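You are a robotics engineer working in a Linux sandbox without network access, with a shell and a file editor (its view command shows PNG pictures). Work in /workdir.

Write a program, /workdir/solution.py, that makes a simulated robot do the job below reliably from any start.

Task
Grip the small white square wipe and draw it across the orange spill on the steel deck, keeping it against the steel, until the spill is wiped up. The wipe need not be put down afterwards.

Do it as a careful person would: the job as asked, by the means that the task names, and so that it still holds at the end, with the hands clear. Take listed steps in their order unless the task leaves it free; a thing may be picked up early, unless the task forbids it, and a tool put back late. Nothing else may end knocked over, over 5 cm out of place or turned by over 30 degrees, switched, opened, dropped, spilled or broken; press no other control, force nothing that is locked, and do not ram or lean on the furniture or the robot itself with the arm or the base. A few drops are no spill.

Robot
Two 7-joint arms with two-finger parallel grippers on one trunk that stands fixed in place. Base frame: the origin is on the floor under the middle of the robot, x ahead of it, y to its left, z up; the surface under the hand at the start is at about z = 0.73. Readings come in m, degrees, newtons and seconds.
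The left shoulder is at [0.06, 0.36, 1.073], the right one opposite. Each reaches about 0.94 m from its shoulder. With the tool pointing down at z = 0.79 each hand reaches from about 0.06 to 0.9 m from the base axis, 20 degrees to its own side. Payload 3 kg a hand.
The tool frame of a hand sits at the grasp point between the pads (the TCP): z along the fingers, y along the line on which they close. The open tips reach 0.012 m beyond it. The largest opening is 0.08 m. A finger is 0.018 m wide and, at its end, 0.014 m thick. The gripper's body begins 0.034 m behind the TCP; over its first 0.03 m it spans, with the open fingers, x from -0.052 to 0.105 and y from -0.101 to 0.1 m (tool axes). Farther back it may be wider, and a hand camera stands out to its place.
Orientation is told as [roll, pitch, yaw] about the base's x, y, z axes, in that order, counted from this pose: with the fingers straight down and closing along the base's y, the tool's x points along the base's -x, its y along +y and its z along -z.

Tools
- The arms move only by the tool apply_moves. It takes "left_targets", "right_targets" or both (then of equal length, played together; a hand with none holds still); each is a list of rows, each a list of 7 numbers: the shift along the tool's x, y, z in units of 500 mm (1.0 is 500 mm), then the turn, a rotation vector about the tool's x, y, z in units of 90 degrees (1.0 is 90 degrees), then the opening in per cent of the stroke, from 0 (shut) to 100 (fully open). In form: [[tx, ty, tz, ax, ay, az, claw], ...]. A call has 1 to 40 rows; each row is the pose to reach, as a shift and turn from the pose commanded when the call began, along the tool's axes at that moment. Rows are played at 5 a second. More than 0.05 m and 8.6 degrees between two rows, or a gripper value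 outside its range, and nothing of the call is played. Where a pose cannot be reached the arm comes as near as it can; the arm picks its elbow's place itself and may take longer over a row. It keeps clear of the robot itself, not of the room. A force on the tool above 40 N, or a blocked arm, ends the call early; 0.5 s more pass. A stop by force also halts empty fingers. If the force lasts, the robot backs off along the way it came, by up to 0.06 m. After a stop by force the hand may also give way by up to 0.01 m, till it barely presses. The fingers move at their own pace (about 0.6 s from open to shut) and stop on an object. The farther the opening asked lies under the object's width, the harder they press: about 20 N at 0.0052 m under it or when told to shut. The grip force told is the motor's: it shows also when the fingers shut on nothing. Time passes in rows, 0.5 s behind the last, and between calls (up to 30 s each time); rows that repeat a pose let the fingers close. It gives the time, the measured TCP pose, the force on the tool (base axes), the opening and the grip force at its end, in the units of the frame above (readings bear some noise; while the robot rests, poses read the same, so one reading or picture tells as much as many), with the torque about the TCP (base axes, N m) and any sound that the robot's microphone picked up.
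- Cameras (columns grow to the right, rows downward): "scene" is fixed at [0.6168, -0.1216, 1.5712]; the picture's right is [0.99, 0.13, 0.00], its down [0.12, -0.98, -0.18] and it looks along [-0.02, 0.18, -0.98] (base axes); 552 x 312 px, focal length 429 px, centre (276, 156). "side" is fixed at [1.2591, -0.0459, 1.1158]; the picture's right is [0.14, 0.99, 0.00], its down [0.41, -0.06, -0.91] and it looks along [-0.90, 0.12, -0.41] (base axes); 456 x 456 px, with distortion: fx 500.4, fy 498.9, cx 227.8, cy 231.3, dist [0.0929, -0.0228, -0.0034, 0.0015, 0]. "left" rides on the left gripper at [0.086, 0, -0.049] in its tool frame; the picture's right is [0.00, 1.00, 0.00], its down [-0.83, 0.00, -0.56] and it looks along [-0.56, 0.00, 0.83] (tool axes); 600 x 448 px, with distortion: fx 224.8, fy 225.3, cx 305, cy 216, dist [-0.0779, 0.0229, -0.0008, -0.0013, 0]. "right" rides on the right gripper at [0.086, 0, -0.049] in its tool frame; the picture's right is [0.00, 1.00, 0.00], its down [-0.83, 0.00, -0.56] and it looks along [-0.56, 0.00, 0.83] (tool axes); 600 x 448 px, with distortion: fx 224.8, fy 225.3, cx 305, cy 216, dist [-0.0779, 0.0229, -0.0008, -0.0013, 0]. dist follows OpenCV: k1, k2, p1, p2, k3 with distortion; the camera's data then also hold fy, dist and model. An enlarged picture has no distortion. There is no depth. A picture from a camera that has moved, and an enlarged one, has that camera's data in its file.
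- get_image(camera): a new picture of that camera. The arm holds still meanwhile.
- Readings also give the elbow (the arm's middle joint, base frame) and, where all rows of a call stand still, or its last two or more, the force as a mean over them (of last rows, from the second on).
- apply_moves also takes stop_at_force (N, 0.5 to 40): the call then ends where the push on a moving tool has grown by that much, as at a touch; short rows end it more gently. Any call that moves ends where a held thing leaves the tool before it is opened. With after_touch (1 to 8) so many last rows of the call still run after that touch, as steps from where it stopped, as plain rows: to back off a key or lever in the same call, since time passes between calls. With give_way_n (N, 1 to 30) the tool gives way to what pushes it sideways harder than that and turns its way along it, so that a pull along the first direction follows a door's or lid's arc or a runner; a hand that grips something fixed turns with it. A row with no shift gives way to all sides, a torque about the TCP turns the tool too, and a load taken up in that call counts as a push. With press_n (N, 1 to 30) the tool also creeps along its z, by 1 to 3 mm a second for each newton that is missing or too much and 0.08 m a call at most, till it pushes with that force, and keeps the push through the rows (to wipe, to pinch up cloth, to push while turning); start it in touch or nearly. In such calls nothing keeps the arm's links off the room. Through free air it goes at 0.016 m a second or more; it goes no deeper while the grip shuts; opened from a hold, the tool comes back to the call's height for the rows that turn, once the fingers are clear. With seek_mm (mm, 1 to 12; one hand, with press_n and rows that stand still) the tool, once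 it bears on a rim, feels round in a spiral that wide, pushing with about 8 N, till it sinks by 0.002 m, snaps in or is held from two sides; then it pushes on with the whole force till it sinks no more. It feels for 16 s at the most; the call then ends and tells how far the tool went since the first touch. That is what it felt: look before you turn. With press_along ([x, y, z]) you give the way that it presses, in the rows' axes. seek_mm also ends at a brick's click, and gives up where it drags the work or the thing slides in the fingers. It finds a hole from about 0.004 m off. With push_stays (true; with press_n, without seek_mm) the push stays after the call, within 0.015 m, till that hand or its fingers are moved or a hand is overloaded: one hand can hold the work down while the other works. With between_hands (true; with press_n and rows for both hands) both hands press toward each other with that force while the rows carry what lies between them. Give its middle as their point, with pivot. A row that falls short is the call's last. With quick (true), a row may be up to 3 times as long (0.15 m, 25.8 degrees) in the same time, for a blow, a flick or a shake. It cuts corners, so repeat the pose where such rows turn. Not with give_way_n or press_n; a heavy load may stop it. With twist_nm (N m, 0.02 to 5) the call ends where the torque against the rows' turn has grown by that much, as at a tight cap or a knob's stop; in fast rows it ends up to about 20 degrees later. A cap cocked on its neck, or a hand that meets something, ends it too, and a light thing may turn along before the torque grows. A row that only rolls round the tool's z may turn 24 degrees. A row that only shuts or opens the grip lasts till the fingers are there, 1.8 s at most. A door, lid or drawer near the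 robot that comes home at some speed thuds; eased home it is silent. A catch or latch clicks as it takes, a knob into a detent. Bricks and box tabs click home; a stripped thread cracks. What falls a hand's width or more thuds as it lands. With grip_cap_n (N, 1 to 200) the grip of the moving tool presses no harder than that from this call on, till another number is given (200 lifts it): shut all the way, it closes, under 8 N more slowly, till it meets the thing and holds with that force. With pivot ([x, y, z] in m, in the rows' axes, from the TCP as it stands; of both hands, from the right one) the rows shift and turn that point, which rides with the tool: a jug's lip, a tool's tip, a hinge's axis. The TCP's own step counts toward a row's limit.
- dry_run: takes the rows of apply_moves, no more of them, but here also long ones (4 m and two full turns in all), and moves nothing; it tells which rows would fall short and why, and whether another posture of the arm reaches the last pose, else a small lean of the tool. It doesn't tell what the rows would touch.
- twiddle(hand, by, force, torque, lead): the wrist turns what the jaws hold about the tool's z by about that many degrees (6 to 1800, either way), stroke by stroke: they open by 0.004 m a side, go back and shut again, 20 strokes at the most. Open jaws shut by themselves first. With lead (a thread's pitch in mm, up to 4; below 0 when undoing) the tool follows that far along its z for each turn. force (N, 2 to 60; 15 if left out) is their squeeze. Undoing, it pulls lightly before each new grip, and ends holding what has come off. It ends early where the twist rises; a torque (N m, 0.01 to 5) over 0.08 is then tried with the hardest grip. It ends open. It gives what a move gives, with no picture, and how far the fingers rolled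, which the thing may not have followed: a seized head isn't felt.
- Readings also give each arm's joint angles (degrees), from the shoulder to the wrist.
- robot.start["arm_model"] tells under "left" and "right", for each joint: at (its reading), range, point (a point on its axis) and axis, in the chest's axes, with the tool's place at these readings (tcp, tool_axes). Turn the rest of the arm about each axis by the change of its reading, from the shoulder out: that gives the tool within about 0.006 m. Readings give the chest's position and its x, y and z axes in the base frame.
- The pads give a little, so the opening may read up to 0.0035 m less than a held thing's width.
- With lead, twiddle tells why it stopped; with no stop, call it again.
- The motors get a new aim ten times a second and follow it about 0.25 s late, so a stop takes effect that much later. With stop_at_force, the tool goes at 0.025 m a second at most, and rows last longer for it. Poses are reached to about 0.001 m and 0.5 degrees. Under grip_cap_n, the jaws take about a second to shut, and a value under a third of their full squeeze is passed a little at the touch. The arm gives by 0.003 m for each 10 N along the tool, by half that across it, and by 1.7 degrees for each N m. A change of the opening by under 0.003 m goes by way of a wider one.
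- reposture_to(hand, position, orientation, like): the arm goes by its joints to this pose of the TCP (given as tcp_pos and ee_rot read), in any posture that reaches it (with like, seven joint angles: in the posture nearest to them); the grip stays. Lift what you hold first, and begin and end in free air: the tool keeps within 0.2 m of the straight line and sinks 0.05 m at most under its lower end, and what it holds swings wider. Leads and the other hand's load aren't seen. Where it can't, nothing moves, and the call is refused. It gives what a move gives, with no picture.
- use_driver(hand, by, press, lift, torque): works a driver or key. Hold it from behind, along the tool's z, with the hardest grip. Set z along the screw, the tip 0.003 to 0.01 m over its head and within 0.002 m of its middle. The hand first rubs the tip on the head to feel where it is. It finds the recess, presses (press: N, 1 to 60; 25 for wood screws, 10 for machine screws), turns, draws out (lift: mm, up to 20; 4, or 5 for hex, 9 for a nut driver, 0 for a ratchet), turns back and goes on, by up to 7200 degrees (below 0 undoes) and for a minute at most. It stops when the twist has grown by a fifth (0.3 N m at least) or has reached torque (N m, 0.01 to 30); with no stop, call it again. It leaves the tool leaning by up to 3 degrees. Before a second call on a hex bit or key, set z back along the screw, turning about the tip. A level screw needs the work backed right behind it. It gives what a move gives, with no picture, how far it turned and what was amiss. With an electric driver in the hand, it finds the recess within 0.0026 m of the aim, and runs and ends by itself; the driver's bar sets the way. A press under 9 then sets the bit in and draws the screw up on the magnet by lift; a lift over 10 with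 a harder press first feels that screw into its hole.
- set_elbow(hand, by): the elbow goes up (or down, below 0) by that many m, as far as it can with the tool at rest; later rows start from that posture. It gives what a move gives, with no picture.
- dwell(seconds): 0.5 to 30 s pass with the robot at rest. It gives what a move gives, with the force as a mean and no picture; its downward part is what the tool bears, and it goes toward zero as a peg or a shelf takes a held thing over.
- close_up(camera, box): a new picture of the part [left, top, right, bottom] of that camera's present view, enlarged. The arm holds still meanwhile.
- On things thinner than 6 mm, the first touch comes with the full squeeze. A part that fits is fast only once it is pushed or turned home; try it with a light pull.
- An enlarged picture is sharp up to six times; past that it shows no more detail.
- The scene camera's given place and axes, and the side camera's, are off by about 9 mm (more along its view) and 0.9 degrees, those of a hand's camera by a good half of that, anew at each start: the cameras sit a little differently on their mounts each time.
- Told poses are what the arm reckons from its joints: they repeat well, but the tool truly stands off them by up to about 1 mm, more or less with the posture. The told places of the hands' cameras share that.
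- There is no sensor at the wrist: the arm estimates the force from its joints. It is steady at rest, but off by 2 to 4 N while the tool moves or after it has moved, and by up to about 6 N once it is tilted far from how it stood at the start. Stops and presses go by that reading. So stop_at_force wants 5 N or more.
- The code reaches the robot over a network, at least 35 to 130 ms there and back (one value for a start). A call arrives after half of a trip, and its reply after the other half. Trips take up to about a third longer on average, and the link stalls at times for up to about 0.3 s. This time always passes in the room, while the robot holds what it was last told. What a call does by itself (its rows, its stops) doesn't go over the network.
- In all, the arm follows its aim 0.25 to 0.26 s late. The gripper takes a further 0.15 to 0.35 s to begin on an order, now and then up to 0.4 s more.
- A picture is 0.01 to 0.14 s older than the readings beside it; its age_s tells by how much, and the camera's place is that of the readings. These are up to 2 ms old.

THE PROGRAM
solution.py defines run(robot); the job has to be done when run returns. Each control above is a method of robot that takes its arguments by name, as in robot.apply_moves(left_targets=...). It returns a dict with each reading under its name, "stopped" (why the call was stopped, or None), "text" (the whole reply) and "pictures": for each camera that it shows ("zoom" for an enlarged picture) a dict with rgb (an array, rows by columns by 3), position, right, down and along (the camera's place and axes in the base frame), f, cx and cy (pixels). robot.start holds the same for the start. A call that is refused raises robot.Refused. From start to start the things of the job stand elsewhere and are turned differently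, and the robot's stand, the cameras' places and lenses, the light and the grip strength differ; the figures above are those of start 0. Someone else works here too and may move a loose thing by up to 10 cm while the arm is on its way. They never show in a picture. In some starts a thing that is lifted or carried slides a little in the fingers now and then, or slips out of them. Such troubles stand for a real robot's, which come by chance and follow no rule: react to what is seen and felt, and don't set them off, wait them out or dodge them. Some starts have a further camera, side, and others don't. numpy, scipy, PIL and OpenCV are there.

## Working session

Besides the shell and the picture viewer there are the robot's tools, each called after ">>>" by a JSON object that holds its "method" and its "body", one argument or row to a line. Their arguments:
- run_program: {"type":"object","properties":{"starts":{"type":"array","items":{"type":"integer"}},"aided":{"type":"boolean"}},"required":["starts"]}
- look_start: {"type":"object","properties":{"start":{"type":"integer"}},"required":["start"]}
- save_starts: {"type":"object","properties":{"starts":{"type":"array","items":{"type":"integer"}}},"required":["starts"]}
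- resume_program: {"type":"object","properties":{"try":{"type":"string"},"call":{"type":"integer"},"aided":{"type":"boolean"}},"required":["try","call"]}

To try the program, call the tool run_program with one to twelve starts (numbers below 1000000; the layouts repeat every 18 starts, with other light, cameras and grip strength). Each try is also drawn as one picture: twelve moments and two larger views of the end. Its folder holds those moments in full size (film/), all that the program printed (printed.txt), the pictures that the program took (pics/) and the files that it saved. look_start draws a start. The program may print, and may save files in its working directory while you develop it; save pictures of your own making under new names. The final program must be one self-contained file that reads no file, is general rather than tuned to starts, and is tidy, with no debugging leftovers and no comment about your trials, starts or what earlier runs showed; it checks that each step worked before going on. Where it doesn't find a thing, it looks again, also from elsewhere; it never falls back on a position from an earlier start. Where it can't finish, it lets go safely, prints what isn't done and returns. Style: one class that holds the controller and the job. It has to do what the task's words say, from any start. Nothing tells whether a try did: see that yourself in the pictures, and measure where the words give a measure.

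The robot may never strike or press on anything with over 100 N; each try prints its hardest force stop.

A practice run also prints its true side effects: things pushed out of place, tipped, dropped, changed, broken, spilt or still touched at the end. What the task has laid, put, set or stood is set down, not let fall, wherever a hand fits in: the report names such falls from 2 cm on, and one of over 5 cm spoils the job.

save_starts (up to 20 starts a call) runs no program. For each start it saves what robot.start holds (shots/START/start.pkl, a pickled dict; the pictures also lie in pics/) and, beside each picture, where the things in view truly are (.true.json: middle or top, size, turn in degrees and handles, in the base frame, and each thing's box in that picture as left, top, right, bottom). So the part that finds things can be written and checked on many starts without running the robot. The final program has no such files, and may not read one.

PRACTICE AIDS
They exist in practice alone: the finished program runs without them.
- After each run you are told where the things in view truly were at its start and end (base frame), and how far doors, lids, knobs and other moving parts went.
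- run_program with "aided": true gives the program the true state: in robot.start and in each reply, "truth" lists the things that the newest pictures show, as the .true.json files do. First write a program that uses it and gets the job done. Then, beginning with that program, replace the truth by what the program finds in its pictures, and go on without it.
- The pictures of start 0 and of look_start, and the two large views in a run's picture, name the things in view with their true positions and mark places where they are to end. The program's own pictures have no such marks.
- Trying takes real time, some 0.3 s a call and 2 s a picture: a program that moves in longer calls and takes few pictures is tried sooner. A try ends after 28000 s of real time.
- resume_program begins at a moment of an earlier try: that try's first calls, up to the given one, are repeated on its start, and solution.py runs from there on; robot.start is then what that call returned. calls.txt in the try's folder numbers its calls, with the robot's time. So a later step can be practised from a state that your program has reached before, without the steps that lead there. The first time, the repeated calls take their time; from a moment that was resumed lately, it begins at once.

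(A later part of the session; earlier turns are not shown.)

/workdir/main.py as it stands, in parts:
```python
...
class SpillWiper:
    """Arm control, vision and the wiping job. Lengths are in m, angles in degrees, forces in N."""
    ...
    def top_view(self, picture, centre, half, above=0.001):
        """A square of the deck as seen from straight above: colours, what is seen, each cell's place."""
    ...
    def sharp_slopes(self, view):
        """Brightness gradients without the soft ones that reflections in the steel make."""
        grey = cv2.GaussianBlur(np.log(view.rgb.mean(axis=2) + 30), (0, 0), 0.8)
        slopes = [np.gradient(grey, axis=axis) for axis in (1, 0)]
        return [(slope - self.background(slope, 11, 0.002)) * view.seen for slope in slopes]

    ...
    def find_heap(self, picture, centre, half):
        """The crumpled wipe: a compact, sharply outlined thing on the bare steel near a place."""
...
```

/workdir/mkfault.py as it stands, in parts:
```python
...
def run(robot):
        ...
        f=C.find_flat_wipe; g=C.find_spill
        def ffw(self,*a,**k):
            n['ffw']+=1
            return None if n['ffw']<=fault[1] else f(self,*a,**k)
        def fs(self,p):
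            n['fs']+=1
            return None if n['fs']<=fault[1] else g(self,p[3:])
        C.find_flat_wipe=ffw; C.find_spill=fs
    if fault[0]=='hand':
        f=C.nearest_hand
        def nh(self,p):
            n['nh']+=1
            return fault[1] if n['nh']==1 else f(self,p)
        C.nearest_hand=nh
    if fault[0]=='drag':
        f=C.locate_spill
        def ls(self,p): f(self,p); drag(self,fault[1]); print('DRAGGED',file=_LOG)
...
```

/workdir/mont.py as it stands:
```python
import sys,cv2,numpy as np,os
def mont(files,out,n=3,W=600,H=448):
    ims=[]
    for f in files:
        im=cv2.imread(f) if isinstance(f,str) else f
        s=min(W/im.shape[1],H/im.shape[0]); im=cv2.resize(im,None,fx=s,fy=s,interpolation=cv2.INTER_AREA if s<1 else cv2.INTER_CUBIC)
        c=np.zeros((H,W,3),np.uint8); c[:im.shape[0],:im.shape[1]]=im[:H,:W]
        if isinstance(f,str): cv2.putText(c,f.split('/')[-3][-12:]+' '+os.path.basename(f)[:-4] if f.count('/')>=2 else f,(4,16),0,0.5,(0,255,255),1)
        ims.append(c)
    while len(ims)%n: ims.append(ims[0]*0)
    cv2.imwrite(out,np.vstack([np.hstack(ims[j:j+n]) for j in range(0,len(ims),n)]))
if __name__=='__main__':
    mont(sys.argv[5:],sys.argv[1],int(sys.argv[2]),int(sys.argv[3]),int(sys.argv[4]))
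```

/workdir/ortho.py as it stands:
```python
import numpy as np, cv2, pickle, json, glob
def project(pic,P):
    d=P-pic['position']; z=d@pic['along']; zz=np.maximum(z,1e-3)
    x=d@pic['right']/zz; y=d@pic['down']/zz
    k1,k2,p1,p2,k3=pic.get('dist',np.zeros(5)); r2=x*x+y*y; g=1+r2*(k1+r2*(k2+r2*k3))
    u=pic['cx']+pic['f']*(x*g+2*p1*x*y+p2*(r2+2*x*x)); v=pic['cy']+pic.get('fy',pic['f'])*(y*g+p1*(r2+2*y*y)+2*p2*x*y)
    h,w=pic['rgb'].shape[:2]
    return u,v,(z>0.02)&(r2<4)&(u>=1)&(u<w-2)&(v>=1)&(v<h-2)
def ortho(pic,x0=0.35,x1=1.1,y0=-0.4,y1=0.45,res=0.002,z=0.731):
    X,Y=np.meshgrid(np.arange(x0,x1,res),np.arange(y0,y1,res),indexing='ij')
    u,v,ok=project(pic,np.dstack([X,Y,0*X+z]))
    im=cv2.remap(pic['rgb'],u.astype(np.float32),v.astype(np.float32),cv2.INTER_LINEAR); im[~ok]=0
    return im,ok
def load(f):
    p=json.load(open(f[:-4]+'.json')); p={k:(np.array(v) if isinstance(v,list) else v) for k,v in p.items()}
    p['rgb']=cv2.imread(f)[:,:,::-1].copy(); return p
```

>>> {"method": "run_program", "body": {
  "starts": [2,0,5,13,15,7,6,20,12,17]
}}

```text
start 2: the program ran to its end; ended at 108 s after 48 calls; force stops 0; side effects: none; picture: runs/009_start2/film.png
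truly, at the start (base frame, m): lint-free wipe middle [0.825, -0.013, 0.731], its own corners [[0.752, 0.066, 0.731], [0.748, -0.081, 0.732], [0.895, -0.089, 0.731], [0.899, 0.058, 0.731]], 100% lying open; pipette comb middle [0.8, 0.24, 0.815], turned -90.0 degrees; glass tube middle [0.8, -0.336, 0.788], turned -90.0 degrees; glass tube middle [0.8, -0.408, 0.788], turned -90.0 degrees; hex key middle [0.832, -0.2, 0.732], turned -70.0 degrees; blue tube stand middle [0.8, -0.41, 0.755], turned -90.0 degrees; glass tube middle [0.953, -0.226, 1.01], turned -90.0 degrees
truly, at the end (base frame, m): lint-free wipe middle [0.632, -0.308, 0.738], its own corners [[0.576, -0.266, 0.731], [0.562, -0.299, 0.732], [0.609, -0.35, 0.731], [0.717, -0.288, 0.731]], 51% lying open; glass tube middle [0.8, -0.408, 0.788], turned -90.0 degrees; glass tube middle [0.8, -0.336, 0.788], turned -90.0 degrees; digital scale tare button middle [0.779, 0.445, 0.749], slid to -0.0 (shut 0.0, open 0.002); blue tube stand middle [0.8, -0.41, 0.755], turned -90.0 degrees; pipette comb middle [0.8, 0.24, 0.815], turned -90.0 degrees
truly, parts that move: digital scale tare button slides from 0 (shut) to 2 (open) mm: -0 at the start, -0 to -0 on the way, -0 at the end; far left machine door turns from 0 (shut) to 100 (open) degrees: 0 at the start, 0 to 0 on the way, 0 at the end; middle left machine door turns from 0 (shut) to 100 (open) degrees: 0 at the start, 0 to 0 on the way, 0 at the end; lift column slides from 0 (shut) to 120 (open) mm: -0 at the start, -0 to -0 on the way, -0 at the end
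FAULT ('drop', 1, 1.0)
The spill is wiped up.

start 0: the program ran to its end; ended at 115 s after 53 calls; force stops 0; side effects: none; picture: runs/009_start0/film.png
truly, at the start (base frame, m): lint-free wipe middle [0.825, 0.037, 0.731], its own corners [[0.752, 0.116, 0.731], [0.748, -0.032, 0.732], [0.895, -0.039, 0.731], [0.899, 0.108, 0.731]], 100% lying open; pipette comb middle [0.8, 0.29, 0.815], turned -90.0 degrees; hex key middle [0.734, -0.15, 0.732], turned -70.0 degrees; glass tube middle [0.8, -0.286, 0.788], turned -90.0 degrees; glass tube middle [0.8, -0.358, 0.788], turned -90.0 degrees; glass tube middle [0.953, -0.176, 1.01], turned -90.0 degrees; glass tube middle [0.953, -0.148, 1.01], turned -90.0 degrees; blue tube stand middle [0.8, -0.36, 0.755], turned -90.0 degrees; digital scale tare button middle [0.779, 0.495, 0.749], slid to -0.0 (shut 0.0, open 0.002); glass tube middle [0.955, -0.4, 0.955], turned -90.0 degrees; multiwell plate middle [1.031, -0.233, 0.989], turned -90.0 degrees
truly, at the end (base frame, m): lint-free wipe middle [0.636, 0.166, 0.739], its own corners [[0.565, 0.173, 0.738], [0.602, 0.149, 0.731], [0.693, 0.101, 0.731], [0.613, 0.167, 0.731]], 39% lying open; glass tube middle [0.8, -0.358, 0.788], turned -90.0 degrees; pipette comb middle [0.8, 0.29, 0.815], turned -90.0 degrees; glass tube middle [0.8, -0.286, 0.788], turned -90.0 degrees; blue tube stand middle [0.8, -0.36, 0.755], turned -90.0 degrees
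truly, parts that move: digital scale tare button slides from 0 (shut) to 2 (open) mm: -0 at the start, -0 to -0 on the way, -0 at the end; far left machine door turns from 0 (shut) to 100 (open) degrees: 0 at the start, 0 to 0 on the way, 0 at the end; middle left machine door turns from 0 (shut) to 100 (open) degrees: 0 at the start, 0 to 0 on the way, 0 at the end
FAULT ('drop', 1, 1.0)
The spill is wiped up.

start 5: the program ran to its end; ended at 117 s after 49 calls; force stops 0; side effects: none; picture: runs/009_start5/film.png
truly, at the start (base frame, m): lint-free wipe middle [0.725, 0.087, 0.731], its own corners [[0.652, 0.166, 0.731], [0.648, 0.018, 0.732], [0.795, 0.011, 0.731], [0.799, 0.158, 0.731]], 100% lying open; glass tube middle [0.7, -0.236, 0.788], turned -90.0 degrees; glass tube middle [0.7, -0.308, 0.788], turned -90.0 degrees; glass tube middle [0.853, -0.212, 1.01], turned -90.0 degrees; glass tube middle [0.853, -0.183, 1.01], turned -90.0 degrees; blue tube stand middle [0.7, -0.31, 0.755], turned -90.0 degrees; hex key middle [0.634, -0.1, 0.732], turned -70.0 degrees; glass tube middle [0.853, -0.155, 1.01], turned -90.0 degrees; glass tube middle [0.853, -0.126, 1.01], turned -90.0 degrees; glass tube middle [0.853, -0.098, 1.01], turned -90.0 degrees; glass tube middle [0.855, -0.35, 0.955], turned -90.0 degrees; glass tube middle [0.855, -0.378, 0.955], turned -90.0 degrees; glass tube middle [0.886, -0.35, 0.955], turned -90.0 degrees; glass tube middle [0.886, -0.379, 0.955], turned -90.0 degrees; multiwell plate middle [0.931, -0.183, 0.989], turned -90.0 degrees; pipette comb middle [0.7, 0.34, 0.815], turned -90.0 degrees
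truly, at the end (base frame, m): lint-free wipe middle [0.517, 0.22, 0.744], its own corners [[0.45, 0.205, 0.731], [0.544, 0.209, 0.731], [0.546, 0.173, 0.731], [0.52, 0.239, 0.734]], 28% lying open; pipette comb middle [0.7, 0.34, 0.815], turned -90.0 degrees; glass tube middle [0.7, -0.308, 0.788], turned -90.0 degrees; glass tube middle [0.7, -0.236, 0.788], turned -90.0 degrees; digital scale tare button middle [0.679, 0.545, 0.749], slid to -0.0 (shut 0.0, open 0.002); blue tube stand middle [0.7, -0.31, 0.755], turned -90.0 degrees; reject pot middle [0.715, -0.55, 0.773], turned -90.0 degrees; glass tube middle [0.855, -0.407, 0.955], turned -90.0 degrees; glass tube middle [0.855, -0.435, 0.955], turned -90.0 degrees; glass tube middle [0.855, -0.378, 0.955], turned -90.0 degrees; glass tube middle [0.855, -0.464, 0.955], turned -90.0 degrees; glass tube middle [0.855, -0.35, 0.955], turned -90.0 degrees; glass tube middle [0.855, -0.492, 0.955], turned -90.0 degrees; glass tube middle [0.855, -0.52, 0.955], turned -90.0 degrees; glass tube middle [0.886, -0.379, 0.955], turned -90.0 degrees; glass tube middle [0.885, -0.464, 0.955], turned -90.0 degrees
truly, parts that move: digital scale tare button slides from 0 (shut) to 2 (open) mm: -0 at the start, -0 to -0 on the way, -0 at the end
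FAULT ('drop', 3, 0.5)
The spill is wiped up.

start 13: the program ran to its end; ended at 115 s after 50 calls; force stops 0; side effects: none; picture: runs/009_start13/film.png
truly, at the start (base frame, m): lint-free wipe middle [0.775, 0.087, 0.731], its own corners [[0.702, 0.166, 0.731], [0.698, 0.018, 0.732], [0.845, 0.011, 0.731], [0.849, 0.158, 0.731]], 100% lying open; glass tube middle [0.75, -0.236, 0.788], turned -90.0 degrees; pipette comb middle [0.75, 0.34, 0.815], turned -90.0 degrees; glass tube middle [0.75, -0.308, 0.788], turned -90.0 degrees; hex key middle [0.688, -0.1, 0.732], turned -70.0 degrees; blue tube stand middle [0.75, -0.31, 0.755], turned -90.0 degrees; digital scale tare button middle [0.729, 0.545, 0.749], slid to -0.0 (shut 0.0, open 0.002); multiwell plate middle [0.981, -0.183, 0.989], turned -90.0 degrees; plate carrier middle [0.981, -0.309, 0.968], turned to 0.0 degrees (shut 0.0, open 180.0); reject pot middle [0.765, -0.55, 0.773], turned -90.0 degrees
truly, at the end (base frame, m): lint-free wipe middle [0.568, 0.245, 0.743], its own corners [[0.508, 0.236, 0.731], [0.537, 0.246, 0.745], [0.641, 0.21, 0.732], [0.591, 0.28, 0.731]], 29% lying open; pipette comb middle [0.75, 0.34, 0.815], turned -90.0 degrees; glass tube middle [0.75, -0.308, 0.788], turned -90.0 degrees; digital scale tare button middle [0.729, 0.545, 0.749], slid to -0.0 (shut 0.0, open 0.002); glass tube middle [0.75, -0.236, 0.788], turned -90.0 degrees; blue tube stand middle [0.75, -0.31, 0.755], turned -90.0 degrees; reject pot middle [0.765, -0.55, 0.773], turned -90.0 degrees; glass tube middle [0.905, -0.407, 0.955], turned -90.0 degrees; glass tube middle [0.905, -0.435, 0.955], turned -90.0 degrees; glass tube middle [0.905, -0.378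, 0.955], turned -90.0 degrees; glass tube middle [0.905, -0.464, 0.955], turned -90.0 degrees; glass tube middle [0.905, -0.35, 0.955], turned -90.0 degrees
truly, parts that move: digital scale tare button slides from 0 (shut) to 2 (open) mm: -0 at the start, -0 to -0 on the way, -0 at the end; plate carrier turns from 0 (shut) to 180 (open) degrees: 0 at the start, 0 to 0 on the way, 0 at the end; lift column slides from 0 (shut) to 120 (open) mm: -0 at the start, -0 to -0 on the way, -0 at the end
FAULT ('drop', 4, 0.1)
The spill is wiped up.

start 15: the program ran to its end; ended at 116 s after 52 calls; force stops 0; side effects: none; picture: runs/009_start15/film.png
truly, at the start (base frame, m): lint-free wipe middle [0.825, 0.037, 0.731], its own corners [[0.752, 0.116, 0.731], [0.748, -0.032, 0.732], [0.895, -0.039, 0.731], [0.899, 0.108, 0.731]], 100% lying open; pipette comb middle [0.8, 0.29, 0.815], turned -90.0 degrees; glass tube middle [0.8, -0.286, 0.788], turned -90.0 degrees; glass tube middle [0.8, -0.358, 0.788], turned -90.0 degrees; hex key middle [0.727, -0.15, 0.732], turned -70.0 degrees; blue tube stand middle [0.8, -0.36, 0.755], turned -90.0 degrees; digital scale tare button middle [0.779, 0.495, 0.749], slid to -0.0 (shut 0.0, open 0.002); reject pot middle [0.815, -0.6, 0.773], turned -90.0 degrees; multiwell plate middle [1.031, -0.233, 0.989], turned -90.0 degrees; digital scale middle [0.865, 0.55, 0.739], turned -90.0 degrees; plate carrier middle [1.031, -0.359, 0.968], turned to 0.0 degrees (shut 0.0, open 180.0)
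truly, at the end (base frame, m): lint-free wipe middle [0.613, 0.19, 0.74], its own corners [[0.534, 0.211, 0.733], [0.604, 0.144, 0.731], [0.684, 0.163, 0.731], [0.576, 0.238, 0.731]], 38% lying open; glass tube middle [0.8, -0.358, 0.788], turned -90.0 degrees; pipette comb middle [0.8, 0.29, 0.815], turned -90.0 degrees; glass tube middle [0.8, -0.286, 0.788], turned -90.0 degrees; digital scale tare button middle [0.779, 0.495, 0.749], slid to -0.0 (shut 0.0, open 0.002); blue tube stand middle [0.8, -0.36, 0.755], turned -90.0 degrees; hex key middle [0.727, -0.15, 0.732], turned -70.0 degrees
truly, parts that move: digital scale tare button slides from 0 (shut) to 2 (open) mm: -0 at the start, -0 to -0 on the way, -0 at the end; plate carrier turns from 0 (shut) to 180 (open) degrees: 0 at the start, 0 to 0 on the way, 0 at the end; far left machine door turns from 0 (shut) to 100 (open) degrees: 0 at the start, 0 to 0 on the way, 0 at the end; middle left machine door turns from 0 (shut) to 100 (open) degrees: 0 at the start, 0 to 0 on the way, 0 at the end
FAULT ('drop', 5, 0.9)
The spill is wiped up.

start 7: the program ran to its end; ended at 174 s after 63 calls; force stops 0; side effects: none; picture: runs/009_start7/film.png
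truly, at the start (base frame, m): lint-free wipe middle [0.775, -0.013, 0.731], its own corners [[0.702, 0.066, 0.731], [0.698, -0.082, 0.732], [0.845, -0.089, 0.731], [0.849, 0.058, 0.731]], 100% lying open; glass tube middle [0.75, -0.336, 0.788], turned -90.0 degrees; glass tube middle [0.75, -0.408, 0.788], turned -90.0 degrees; pipette comb middle [0.75, 0.24, 0.815], turned -90.0 degrees; blue tube stand middle [0.75, -0.41, 0.755], turned -90.0 degrees; hex key middle [0.775, -0.2, 0.732], turned -70.0 degrees; digital scale tare button middle [0.729, 0.445, 0.749], slid to -0.0 (shut 0.0, open 0.002); reject pot middle [0.765, -0.65, 0.773], turned -90.0 degrees; plate carrier middle [0.981, -0.409, 0.968], turned to 0.0 degrees (shut 0.0, open 180.0)
truly, at the end (base frame, m): lint-free wipe middle [0.573, -0.302, 0.739], its own corners [[0.557, -0.253, 0.731], [0.506, -0.285, 0.731], [0.636, -0.301, 0.732], [0.583, -0.254, 0.732]], 38% lying open; glass tube middle [0.75, -0.408, 0.788], turned -90.0 degrees; glass tube middle [0.75, -0.336, 0.788], turned -90.0 degrees; digital scale tare button middle [0.729, 0.445, 0.749], slid to -0.0 (shut 0.0, open 0.002); blue tube stand middle [0.75, -0.41, 0.755], turned -90.0 degrees; pipette comb middle [0.75, 0.24, 0.815], turned -90.0 degrees; digital scale middle [0.815, 0.5, 0.739], turned -90.0 degrees; glass tube middle [0.905, -0.45, 0.955], turned -90.0 degrees
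truly, parts that move: digital scale tare button slides from 0 (shut) to 2 (open) mm: -0 at the start, -0 to -0 on the way, -0 at the end; plate carrier turns from 0 (shut) to 180 (open) degrees: 0 at the start, 0 to 0 on the way, 0 at the end; lift column slides from 0 (shut) to 120 (open) mm: -0 at the start, -0 to -0 on the way, -0 at the end; far left machine door turns from 0 (shut) to 100 (open) degrees: 0 at the start, 0 to 0 on the way, 0 at the end; middle left machine door turns from 0 (shut) to 100 (open) degrees: 0 at the start, 0 to 0 on the way, 0 at the end
FAULT ('again',)
The spill is wiped up.

start 6: the program ran to its end; ended at 99 s after 50 calls; force stops 0; side effects: none; picture: runs/009_start6/film.png
truly, at the start (base frame, m): lint-free wipe middle [0.725, 0.037, 0.731], its own corners [[0.652, 0.116, 0.731], [0.648, -0.032, 0.732], [0.795, -0.039, 0.731], [0.799, 0.108, 0.731]], 100% lying open; pipette comb middle [0.7, 0.29, 0.815], turned -90.0 degrees; glass tube middle [0.7, -0.286, 0.788], turned -90.0 degrees; glass tube middle [0.7, -0.358, 0.788], turned -90.0 degrees; blue tube stand middle [0.7, -0.36, 0.755], turned -90.0 degrees; glass tube middle [0.853, -0.233, 1.01], turned -90.0 degrees; glass tube middle [0.853, -0.205, 1.01], turned -90.0 degrees; glass tube middle [0.853, -0.262, 1.01], turned -90.0 degrees; glass tube middle [0.853, -0.176, 1.01], turned -90.0 degrees; digital scale tare button middle [0.679, 0.495, 0.749], slid to -0.0 (shut 0.0, open 0.002); glass tube middle [0.853, -0.29, 1.01], turned -90.0 degrees; glass tube middle [0.853, -0.148, 1.01], turned -90.0 degrees; glass tube middle [0.853, -0.318, 1.01], turned -90.0 degrees; hex key middle [0.773, -0.15, 0.732], turned -70.0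 degrees; glass tube middle [0.855, -0.4, 0.955], turned -90.0 degrees; multiwell plate middle [0.931, -0.233, 0.989], turned -90.0 degrees
truly, at the end (base frame, m): lint-free wipe middle [0.511, 0.18, 0.739], its own corners [[0.422, 0.201, 0.731], [0.477, 0.14, 0.731], [0.589, 0.141, 0.731], [0.545, 0.18, 0.731]], 36% lying open; glass tube middle [0.7, -0.358, 0.788], turned -90.0 degrees; pipette comb middle [0.7, 0.29, 0.815], turned -90.0 degrees; glass tube middle [0.7, -0.286, 0.788], turned -90.0 degrees; blue tube stand middle [0.7, -0.36, 0.755], turned -90.0 degrees; reject pot middle [0.715, -0.6, 0.773], turned -90.0 degrees; glass tube middle [0.855, -0.4, 0.955], turned -90.0 degrees; glass tube middle [0.853, -0.318, 1.01], turned -90.0 degrees; glass tube middle [0.853, -0.29, 1.01], turned -90.0 degrees; glass tube middle [0.853, -0.262, 1.01], turned -90.0 degrees; digital scale middle [0.765, 0.55, 0.739], turned -90.0 degrees; glass tube middle [0.853, -0.233, 1.01], turned -90.0 degrees; glass tube middle [0.853, -0.205, 1.01], turned -90.0 degrees
truly, parts that move: digital scale tare button slides from 0 (shut) to 2 (open) mm: -0 at the start, -0 to -0 on the way, -0 at the end; far left machine door turns from 0 (shut) to 100 (open) degrees: 0 at the start, 0 to 0 on the way, 0 at the end; middle left machine door turns from 0 (shut) to 100 (open) degrees: 0 at the start, 0 to 0 on the way, 0 at the end
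FAULT ('blind', 2)
The spill is wiped up.

start 20: the program ran to its end; ended at 94 s after 36 calls; force stops 0; side effects: none; picture: runs/009_start20/film.png
truly, at the start (base frame, m): lint-free wipe middle [0.825, -0.013, 0.731], its own corners [[0.752, 0.066, 0.731], [0.748, -0.082, 0.732], [0.895, -0.089, 0.731], [0.899, 0.058, 0.731]], 100% lying open; pipette comb middle [0.8, 0.24, 0.815], turned -90.0 degrees; digital scale tare button middle [0.779, 0.445, 0.749], slid to -0.0 (shut 0.0, open 0.002); glass tube middle [0.8, -0.336, 0.788], turned -90.0 degrees; digital scale middle [0.865, 0.5, 0.739], turned -90.0 degrees; glass tube middle [0.8, -0.408, 0.788], turned -90.0 degrees; hex key middle [0.832, -0.2, 0.732], turned -70.0 degrees
truly, at the end (base frame, m): lint-free wipe middle [0.642, 0.117, 0.736], its own corners [[0.556, 0.155, 0.731], [0.587, 0.095, 0.731], [0.712, 0.061, 0.731], [0.664, 0.115, 0.731]], 46% lying open; glass tube middle [0.8, -0.408, 0.788], turned -90.0 degrees; glass tube middle [0.8, -0.336, 0.788], turned -90.0 degrees; digital scale tare button middle [0.779, 0.445, 0.749], slid to -0.0 (shut 0.0, open 0.002); blue tube stand middle [0.8, -0.41, 0.755], turned -90.0 degrees; pipette comb middle [0.8, 0.24, 0.815], turned -90.0 degrees
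truly, parts that move: digital scale tare button slides from 0 (shut) to 2 (open) mm: -0 at the start, -0 to -0 on the way, -0 at the end; far left machine door turns from 0 (shut) to 100 (open) degrees: 0 at the start, 0 to 0 on the way, 0 at the end; middle left machine door turns from 0 (shut) to 100 (open) degrees: 0 at the start, 0 to 0 on the way, 0 at the end
FAULT ('hand', 'left')
The spill is wiped up.

start 12: the program ran to its end; ended at 109 s after 46 calls; force stops 0; side effects: none; picture: runs/009_start12/film.png
truly, at the start (base frame, m): lint-free wipe middle [0.725, 0.037, 0.731], its own corners [[0.652, 0.116, 0.731], [0.648, -0.031, 0.732], [0.795, -0.039, 0.731], [0.799, 0.108, 0.731]], 100% lying open; pipette comb middle [0.7, 0.29, 0.815], turned -90.0 degrees; glass tube middle [0.7, -0.286, 0.788], turned -90.0 degrees; glass tube middle [0.7, -0.358, 0.788], turned -90.0 degrees; blue tube stand middle [0.7, -0.36, 0.755], turned -90.0 degrees; glass tube middle [0.853, -0.233, 1.01], turned -90.0 degrees; glass tube middle [0.853, -0.261, 1.01], turned -90.0 degrees; glass tube middle [0.853, -0.205, 1.01], turned -90.0 degrees; glass tube middle [0.853, -0.29, 1.01], turned -90.0 degrees; glass tube middle [0.853, -0.176, 1.01], turned -90.0 degrees; glass tube middle [0.853, -0.318, 1.01], turned -90.0 degrees; glass tube middle [0.853, -0.148, 1.01], turned -90.0 degrees; hex key middle [0.771, -0.15, 0.732], turned -70.0 degrees; digital scale tare button middle [0.679, 0.495, 0.749], slid to -0.0 (shut 0.0, open 0.002); glass tube middle [0.855, -0.4, 0.955], turned -90.0 degrees; glass tube middle [0.855, -0.428, 0.955], turned -90.0 degrees
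truly, at the end (base frame, m): lint-free wipe middle [0.528, 0.189, 0.737], its own corners [[0.459, 0.188, 0.731], [0.474, 0.159, 0.731], [0.614, 0.156, 0.731], [0.557, 0.228, 0.731]], 45% lying open; glass tube middle [0.7, -0.358, 0.788], turned -90.0 degrees; pipette comb middle [0.7, 0.29, 0.815], turned -90.0 degrees; glass tube middle [0.7, -0.286, 0.788], turned -90.0 degrees; digital scale tare button middle [0.679, 0.495, 0.749], slid to -0.0 (shut 0.0, open 0.002); blue tube stand middle [0.7, -0.36, 0.755], turned -90.0 degrees; reject pot middle [0.715, -0.6, 0.773], turned -90.0 degrees; glass tube middle [0.855, -0.4, 0.955], turned -90.0 degrees; glass tube middle [0.855, -0.428, 0.955], turned -90.0 degrees; glass tube middle [0.855, -0.457, 0.955], turned -90.0 degrees; glass tube middle [0.853, -0.318, 1.01], turned -90.0 degrees; glass tube middle [0.855, -0.485, 0.955], turned -90.0 degrees; glass tube middle [0.855, -0.513, 0.955], turned -90.0 degrees; glass tube middle [0.853, -0.29, 1.01], turned -90.0 degrees; glass tube middle [0.855, -0.542, 0.955], turned -90.0 degrees; glass tube middle [0.853, -0.261, 1.01], turned -90.0 degrees
truly, parts that move: digital scale tare button slides from 0 (shut) to 2 (open) mm: -0 at the start, -0 to -0 on the way, -0 at the end; lift column slides from 0 (shut) to 120 (open) mm: -0 at the start, -0 to -0 on the way, -0 at the end; far left machine door turns from 0 (shut) to 100 (open) degrees: 0 at the start, 0 to 0 on the way, 0 at the end; middle left machine door turns from 0 (shut) to 100 (open) degrees: 0 at the start, 0 to 0 on the way, 0 at the end
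FAULT ('drag', (0.07, -0.07))
The spill is wiped up.

start 17: the program ran to its end; ended at 107 s after 45 calls; force stops 0; side effects: none; picture: runs/009_start17/film.png
truly, at the start (base frame, m): lint-free wipe middle [0.725, 0.037, 0.731], its own corners [[0.652, 0.116, 0.731], [0.648, -0.031, 0.732], [0.795, -0.039, 0.731], [0.799, 0.108, 0.731]], 100% lying open; glass tube middle [0.7, -0.286, 0.788], turned -90.0 degrees; glass tube middle [0.7, -0.358, 0.788], turned -90.0 degrees; pipette comb middle [0.7, 0.29, 0.815], turned -90.0 degrees; blue tube stand middle [0.7, -0.36, 0.755], turned -90.0 degrees; glass tube middle [0.855, -0.4, 0.955], turned -90.0 degrees; glass tube middle [0.855, -0.428, 0.955], turned -90.0 degrees; glass tube middle [0.855, -0.457, 0.955], turned -90.0 degrees; glass tube middle [0.886, -0.4, 0.955], turned -90.0 degrees; glass tube middle [0.886, -0.428, 0.955], turned -90.0 degrees; glass tube middle [0.855, -0.485, 0.955], turned -90.0 degrees; multiwell plate middle [0.931, -0.233, 0.989], turned -90.0 degrees; glass tube middle [0.886, -0.457, 0.955], turned -90.0 degrees; digital scale tare button middle [0.679, 0.495, 0.749], slid to -0.0 (shut 0.0, open 0.002); glass tube middle [0.916, -0.4, 0.955], turned -90.0 degrees; plate carrier middle [0.931, -0.359, 0.968], turned to 0.0 degrees (shut 0.0, open 180.0)
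truly, at the end (base frame, m): lint-free wipe middle [0.514, 0.136, 0.736], its own corners [[0.577, 0.181, 0.731], [0.533, 0.04, 0.732], [0.499, 0.115, 0.734], [0.483, 0.212, 0.731]], 53% lying open; glass tube middle [0.7, -0.358, 0.788], turned -90.0 degrees; pipette comb middle [0.7, 0.29, 0.815], turned -90.0 degrees; glass tube middle [0.7, -0.286, 0.788], turned -90.0 degrees; digital scale tare button middle [0.679, 0.495, 0.749], slid to -0.0 (shut 0.0, open 0.002); blue tube stand middle [0.7, -0.36, 0.755], turned -90.0 degrees; reject pot middle [0.715, -0.6, 0.773], turned -90.0 degrees; glass tube middle [0.855, -0.4, 0.955], turned -90.0 degrees; glass tube middle [0.855, -0.428, 0.955], turned -90.0 degrees; glass tube middle [0.855, -0.457, 0.955], turned -90.0 degrees; glass tube middle [0.855, -0.485, 0.955], turned -90.0 degrees; glass tube middle [0.855, -0.513, 0.955], turned -90.0 degrees; glass tube middle [0.855, -0.542, 0.955], turned -90.0 degrees; digital scale middle [0.765, 0.55, 0.739], turned -90.0 degrees; glass tube middle [0.855, -0.57, 0.955], turned -90.0 degrees; glass tube middle [0.886, -0.457, 0.955], turned -90.0 degrees
truly, parts that move: digital scale tare button slides from 0 (shut) to 2 (open) mm: -0 at the start, -0 to -0 on the way, -0 at the end; plate carrier turns from 0 (shut) to 180 (open) degrees: 0 at the start, 0 to 0 on the way, 0 at the end; far left machine door turns from 0 (shut) to 100 (open) degrees: 0 at the start, 0 to 0 on the way, 0 at the end; middle left machine door turns from 0 (shut) to 100 (open) degrees: 0 at the start, 0 to 0 on the way, 0 at the end
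FAULT ('latedrag', (-0.09, -0.04))
The spill is wiped up.
```

```bash
cd /workdir && python3 check.py runs/009_* | cut -c1-200; for s in 2 0 5 13 15 7 12 17; do echo == $s; awk '/DROPPED|DRAGGED|^inspect/{p=1} p' runs/009_start$s/log.txt | grep -E "^(sight_wipe|search_wipe|pinch|DR)|stop_at_force" | head -8 | cut -c1-130; done
```

```text
runs/009_start0 | pinches ['False', 'True'] scrubs ['True'] inspect ['[]'] sights 4 search 0 |  FAULT ('drop', 1, 1.0)
The spill is wiped up.
runs/009_start12 | pinches ['True'] scrubs ['True'] inspect ['[]'] sights 2 search 0 |  FAULT ('drag', (0.07, -0.07))
The spill is wiped up.
runs/009_start13 | pinches ['True', 'True'] scrubs ['False', 'True'] inspect ['[]'] sights 2 search 0 |  FAULT ('drop', 4, 0.1)
The spill is wiped up.
runs/009_start15 | pinches ['True', 'True'] scrubs ['False', 'True'] inspect ['[]'] sights 2 search 0 |  FAULT ('drop', 5, 0.9)
The spill is wiped up.
runs/009_start17 | pinches ['True'] scrubs ['True'] inspect ['[]'] sights 1 search 0 |  FAULT ('latedrag', (-0.09, -0.04))
The spill is wiped up.
runs/009_start2 | pinches ['False', 'True'] scrubs ['True'] inspect ['[]'] sights 2 search 0 |  FAULT ('drop', 1, 1.0)
The spill is wiped up.
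runs/009_start20 | pinches ['True'] scrubs ['True'] inspect ['[]'] sights 1 search 0 |  FAULT ('hand', 'left')
The spill is wiped up.
runs/009_start5 | pinches ['True', 'True'] scrubs ['False', 'True'] inspect ['[]'] sights 2 search 0 |  FAULT ('drop', 3, 0.5)
The spill is wiped up.
runs/009_start6 | pinches ['True'] scrubs ['True'] inspect ['[]'] sights 1 search 1 |  FAULT ('blind', 2)
The spill is wiped up.
runs/009_start7 | pinches ['True', 'True'] scrubs ['True', 'True'] inspect ['[]', '[]'] sights 2 search 0 |  FAULT ('again',)
The spill is wiped up.
== 2
DROPPED
pinch False
sight_wipe {centre=[0.806, -0.01] flat=True score=0.676}
 move r 34.9 [0.7752, -0.0244, 0.7458] [-0.1, -8.8, 25.1] F [1.4, 1.8, 1.0] w 0.0515 0.0 ['stop_at_force'] stopped in row 14 (righ
pinch True
 move r 46.6 [0.664, -0.0649, 0.745] [-0.1, 0.0, 12.9] F [-0.4, 1.7, 0.5] w 0.0023 27.2 ['stop_at_force'] stopped in row 9 (right 
 move r 96.3 [0.614, -0.312, 0.7478] [0.1, -0.2, 2.5] F [1.5, -0.5, 2.5] w 0.0023 26.9 ['stop_at_force'] stopped in row 8 (right h
== 0
DROPPED
pinch False
sight_wipe {centre=[0.86, 0.064] flat=False score=0.193}
sight_wipe {centre=[0.828, 0.039] flat=False score=0.813}
sight_wipe {centre=[0.822, 0.04] flat=False score=0.971}
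 move l 40.0 [0.7901, 0.0537, 0.7457] [0.1, -8.9, -23.0] F [1.5, 1.0, 1.6] w 0.0524 0.1 ['stop_at_force'] stopped in row 13 (left 
pinch True
 move l 51.9 [0.6614, -0.0163, 0.7454] [0.0, 0.1, -16.1] F [0.5, 0.4, 1.1] w 0.0076 14.2 ['stop_at_force'] stopped in row 9 (left 
== 5
DROPPED
sight_wipe {centre=[0.639, 0.054] flat=False score=0.960}
 move l 40.8 [0.6392, 0.0528, 0.7439] [0.1, 0.1, -28.1] F [-0.5, 0.3, 0.5] w 0.052 0.0 ['stop_at_force'] stopped in row 15 (left h
pinch True
 move l 54.8 [0.5659, 0.027, 0.7441] [0.1, 0.1, -16.6] F [-0.7, 0.4, 2.1] w 0.0025 34.4 ['stop_at_force'] stopped in row 9 (left h
 move l 104.9 [0.5144, 0.2368, 0.7466] [0.0, -0.1, -7.8] F [-1.4, 0.3, 2.7] w 0.0025 33.9 ['stop_at_force'] stopped in row 9 (left
== 13
DROPPED
sight_wipe {centre=[0.608, 0.027] flat=False score=0.987}
 move l 43.9 [0.6091, 0.0265, 0.7445] [-0.1, -0.1, -30.9] F [-0.6, -2.7, 0.7] w 0.0519 0.0 ['stop_at_force'] stopped in row 15 (le
pinch True
 move l 54.5 [0.6199, 0.0287, 0.7442] [-0.1, -0.1, -15.3] F [-2.3, -2.7, -0.1] w 0.0036 23.7 ['stop_at_force'] stopped in row 10 (
 move l 104.6 [0.5678, 0.2442, 0.7442] [0.1, -0.2, -6.1] F [-0.9, -1.5, 1.0] w 0.0036 24.1 ['stop_at_force'] stopped in row 9 (lef
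== 15
DROPPED
sight_wipe {centre=[0.591, -0.065] flat=False score=0.884}
 move l 47.2 [0.591, -0.0657, 0.7452] [-0.1, 0.1, -38.6] F [-0.6, 0.0, 1.1] w 0.052 0.1 ['stop_at_force'] stopped in row 14 (left 
pinch True
 move l 60.5 [0.5788, -0.0835, 0.7469] [0.1, -0.1, -20.2] F [-0.2, -0.3, 2.4] w 0.0048 5.4 ['stop_at_force'] stopped in row 9 (lef
 move l 104.0 [0.6069, 0.1902, 0.7466] [0.0, 0.1, -8.7] F [0.2, -0.7, 3.3] w 0.0047 5.0 ['stop_at_force'] stopped in row 9 (left h
== 7
sight_wipe {centre=[0.58, -0.312] flat=False score=0.937}
 move r 96.1 [0.5795, -0.3115, 0.7456] [-0.3, 0.1, 5.3] F [-0.3, 0.2, 1.9] w 0.0522 0.0 ['stop_at_force'] stopped in row 14 (right
pinch True
 move r 111.7 [0.5717, -0.1434, 0.7474] [-0.2, 0.0, 11.2] F [1.0, -0.6, 1.7] w 0.0025 4.6 ['stop_at_force'] stopped in row 9 (righ
 move r 161.7 [0.5679, -0.32, 0.7522] [0.1, -0.1, 2.0] F [0.9, -1.2, 0.5] w 0.0025 4.8 ['stop_at_force'] stopped in row 7 (right h
== 12
DRAGGED
sight_wipe {centre=[0.768, -0.0] flat=True score=0.713}
sight_wipe {centre=[0.768, -0.0] flat=True score=0.759}
 move l 33.6 [0.7562, 0.0065, 0.7445] [-0.1, -3.5, -26.9] F [0.1, 0.9, -0.4] w 0.0521 0.0 ['stop_at_force'] stopped in row 16 (lef
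pinch True
 move l 45.3 [0.5652, -0.0248, 0.7454] [-0.1, -0.1, -18.8] F [0.2, 0.1, 2.5] w 0.0022 31.3 ['stop_at_force'] stopped in row 9 (lef
 move l 95.0 [0.5117, 0.1966, 0.7466] [-0.1, -0.1, -10.0] F [0.8, 0.5, 2.2] w 0.0022 30.8 ['stop_at_force'] stopped in row 8 (left
== 17
DRAGGED
 move l 31.9 [0.7206, 0.0402, 0.7444] [-0.2, 0.1, -25.6] F [1.9, 0.3, 1.1] w 0.052 0.1 ['stop_at_force'] stopped in row 15 (left h
pinch True
 move l 43.1 [0.5552, -0.0215, 0.7449] [-0.1, 0.2, -19.0] F [0.3, 0.5, 2.0] w 0.0012 32.9 ['stop_at_force'] stopped in row 9 (left
 move l 93.0 [0.504, 0.1895, 0.7457] [0.2, -0.1, -10.4] F [-0.6, -0.4, 3.1] w 0.0012 33.0 ['stop_at_force'] stopped in row 9 (left
```

View /workdir/view/m.png

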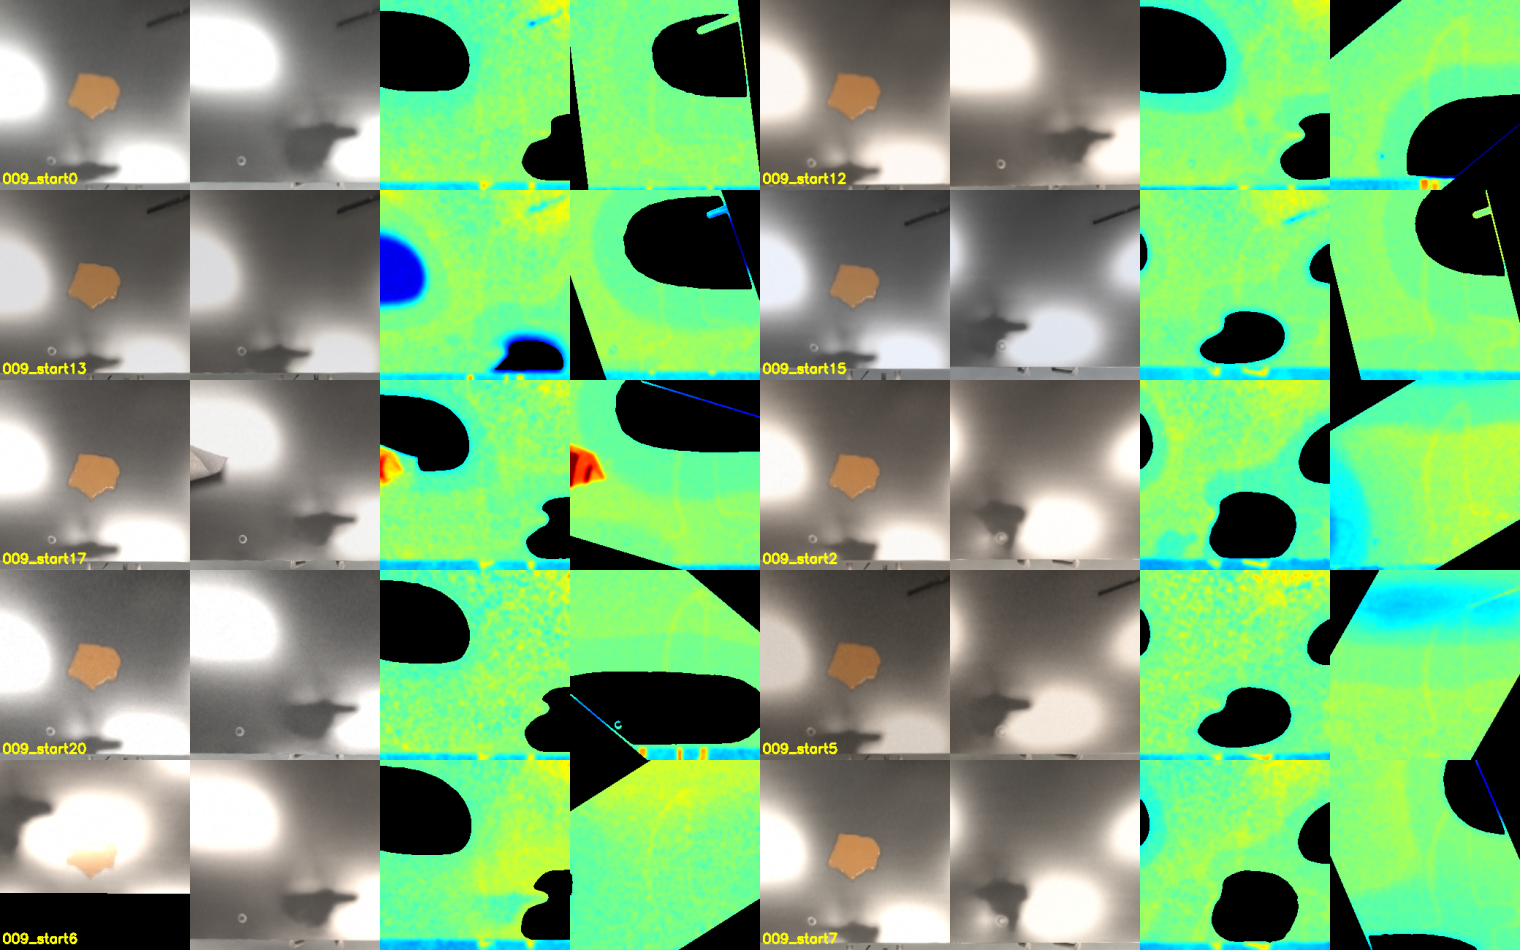

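```bash
cd /workdir && ls runs/009_start0/pics/*.png; grep -E "find_square|find_heap" runs/009_start0/log.txt; python3 mont.py view/m.png 3 500 373 $(ls runs/009_start0/pics/*left.png | sed -n 5,7p) $(ls runs/009_start15/pics/*left.png | sed -n 5p) $(ls runs/009_start13/pics/*left.png | sed -n 5p) $(ls runs/009_start5/pics/*left.png | sed -n 5p)
```

```text
runs/009_start0/pics/000_left.png
runs/009_start0/pics/000_right.png
runs/009_start0/pics/000_scene.png
runs/009_start0/pics/000_side.png
runs/009_start0/pics/004_left.png
runs/009_start0/pics/006_left.png
runs/009_start0/pics/008_left.png
runs/009_start0/pics/023_left.png
runs/009_start0/pics/026_left.png
runs/009_start0/pics/028_left.png
runs/009_start0/pics/060_left.png
runs/009_start0/pics/062_left.png
runs/009_start0/pics/064_left.png
runs/009_start0/pics/067_zoom.png
runs/009_start0/pics/068_scene.png
find_square {centre=[0.819, 0.061] flat=True score=0.688}
find_square {centre=[0.563, 0.196] flat=True score=0.235}
find_square {centre=[0.573, -0.297] flat=True score=0.225}
find_square {centre=[0.829, 0.034] flat=True score=0.788}
find_square {centre=[0.825, 0.038] flat=True score=0.667}
find_square {centre=[0.724, -0.05] flat=True score=0.165}
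find_heap {centre=[0.86, 0.064] flat=False score=0.193}
find_square {centre=[0.755, -0.043] flat=True score=0.047}
find_heap {centre=[0.828, 0.039] flat=False score=0.813}
find_square {centre=[0.721, -0.043] flat=True score=0.181}
find_heap {centre=[0.822, 0.04] flat=False score=0.971}
```

View /workdir/view/m.png

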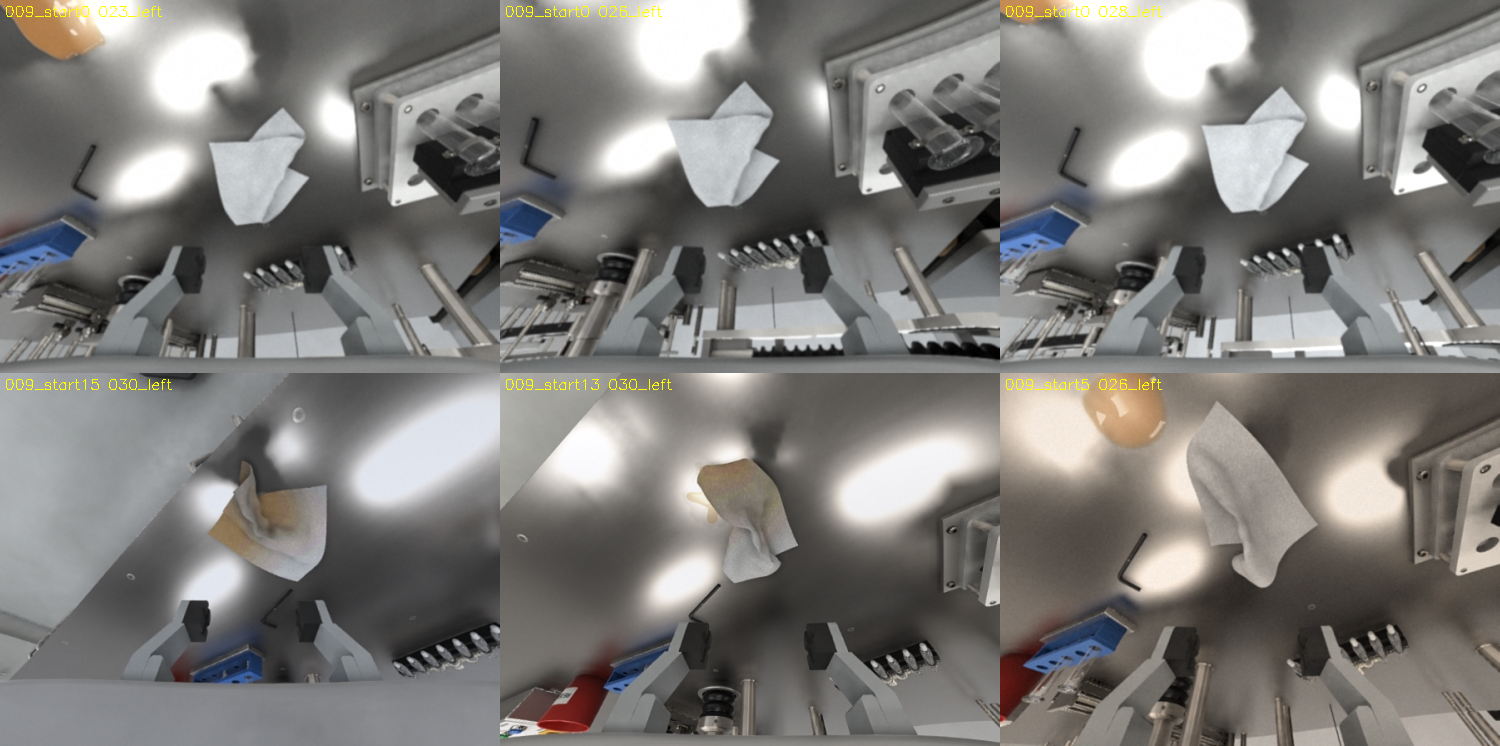

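```bash
cd /workdir && cat > t_heap.py <<'E'
import pickle,sys,numpy as np,cv2,glob
from scipy import ndimage
from types import SimpleNamespace as NS
from main import SpillWiper
from ortho import load
from mont import mont
j=SpillWiper(NS(start=pickle.load(open('shots/0/start.pkl','rb'))))
cases=[('009_start0','023_left',(.79,.05)),('009_start0','026_left',(.86,.064)),('009_start0','028_left',(.83,.04)),('009_start15','030_left',(.57,-.055)),('009_start13','030_left',(.61,.027)),('009_start5','026_left',(.645,.055))]
fs=sorted(glob.glob('runs/009_start7/pics/*right.png')); cases.append(('009_start7',fs[-4].split('/')[-1][:-4],(.57,-.31)))
ims=[]
for d,f,c in cases:
    p=load(f'runs/{d}/pics/{f}.png'); p['camera']='left'; p['clear']=np.ones(p['rgb'].shape[:2],np.uint8); p['clear'][275:]=0
    c=np.array(c); v=j.top_view(p,c,0.25,above=0.008); e=np.hypot(*j.sharp_slopes(v))
    h=j.find_heap(p,c,0.15)
    a=v.rgb.astype(np.uint8)[:,:,::-1].copy(); b=np.zeros_like(a); b[e>0.012]=(255,0,0); b[e>0.022]=255
    if h: cv2.circle(a,tuple(((h.centre-c)/0.002+125).astype(int).tolist()),3,(0,0,255),-1)
    print(d,f,h); ims+=[a,b]
mont(ims,'view/m.png',6,251,251)
E
python3 t_heap.py
```

```text
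009_start0 023_left namespace(centre=array([0.82922544, 0.03750076]), flat=False, score=np.float64(0.8078791755694026))
009_start0 026_left namespace(centre=array([0.82861913, 0.03895141]), flat=False, score=np.float64(0.8126235379230232))
009_start0 028_left namespace(centre=array([0.82451814, 0.03953092]), flat=False, score=np.float64(0.9743244915594019))
009_start15 030_left namespace(centre=array([ 0.59037676, -0.06478055]), flat=False, score=np.float64(0.8945218106452829))
009_start13 030_left namespace(centre=array([0.60818112, 0.02705801]), flat=False, score=np.float64(0.9915075569901226))
009_start5 026_left namespace(centre=array([0.63841677, 0.05345122]), flat=False, score=np.float64(0.9684394958443483))
009_start7 044_right namespace(centre=array([ 0.58764756, -0.3064798 ]), flat=False, score=np.float64(0.9160222795090973))
```

View /workdir/view/m.png

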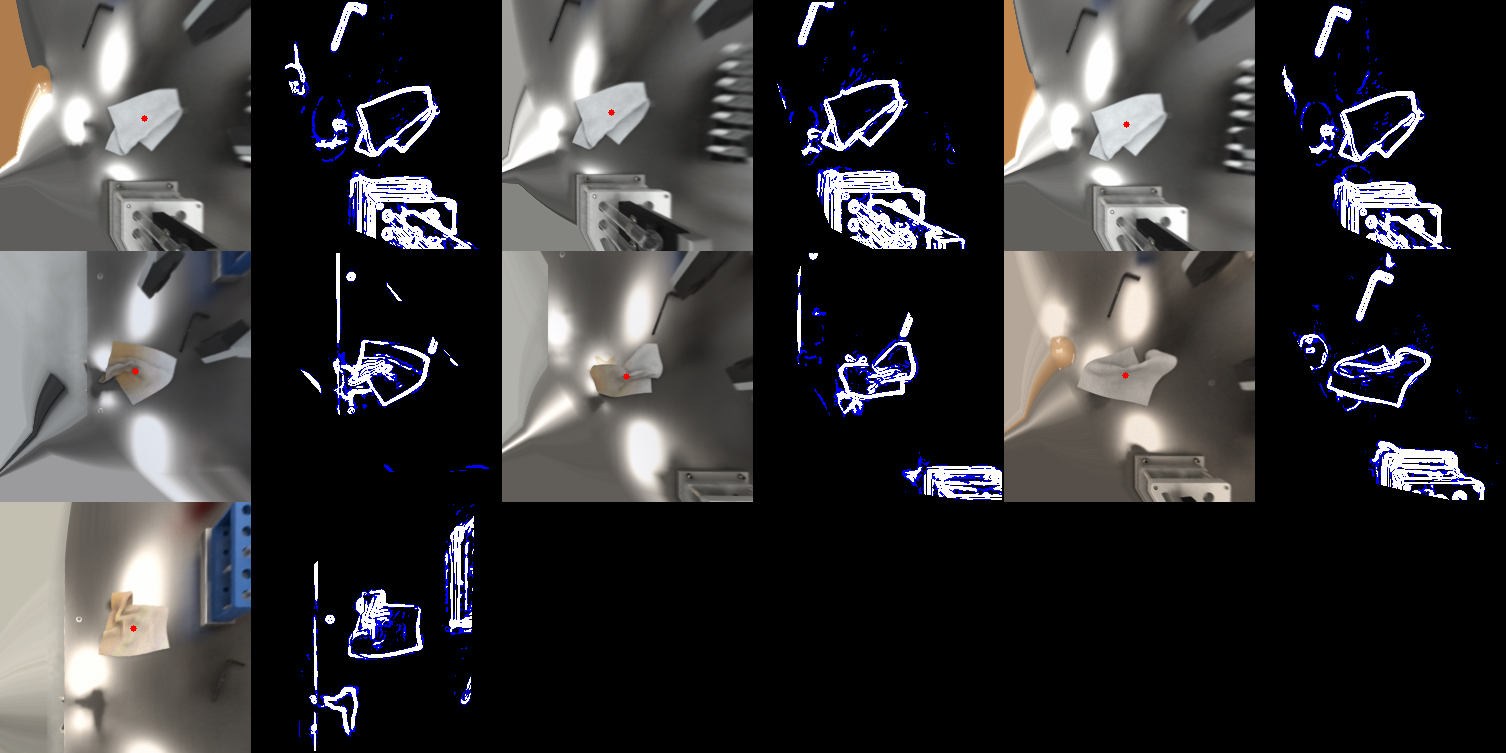

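```bash
cd /workdir && python3 - <<'E'
s=open('mkfault.py').read()
s=s.replace("    if fault[0]=='hand':","    if fault[0]=='nogrip':\n        C.HELD_WIDTH=0.05\n    if fault[0]=='hand':")
open('mkfault.py','w').write(s)
E
python3 mkfault.py "{9:('hand','right'),11:('drag',(-0.04,0.075)),31:('drop',6,0.9),23:('drop',9,0.25),16:('nogrip',),33:('latedrag',(-0.03,-0.085))}"
```

```text
(no output)
```

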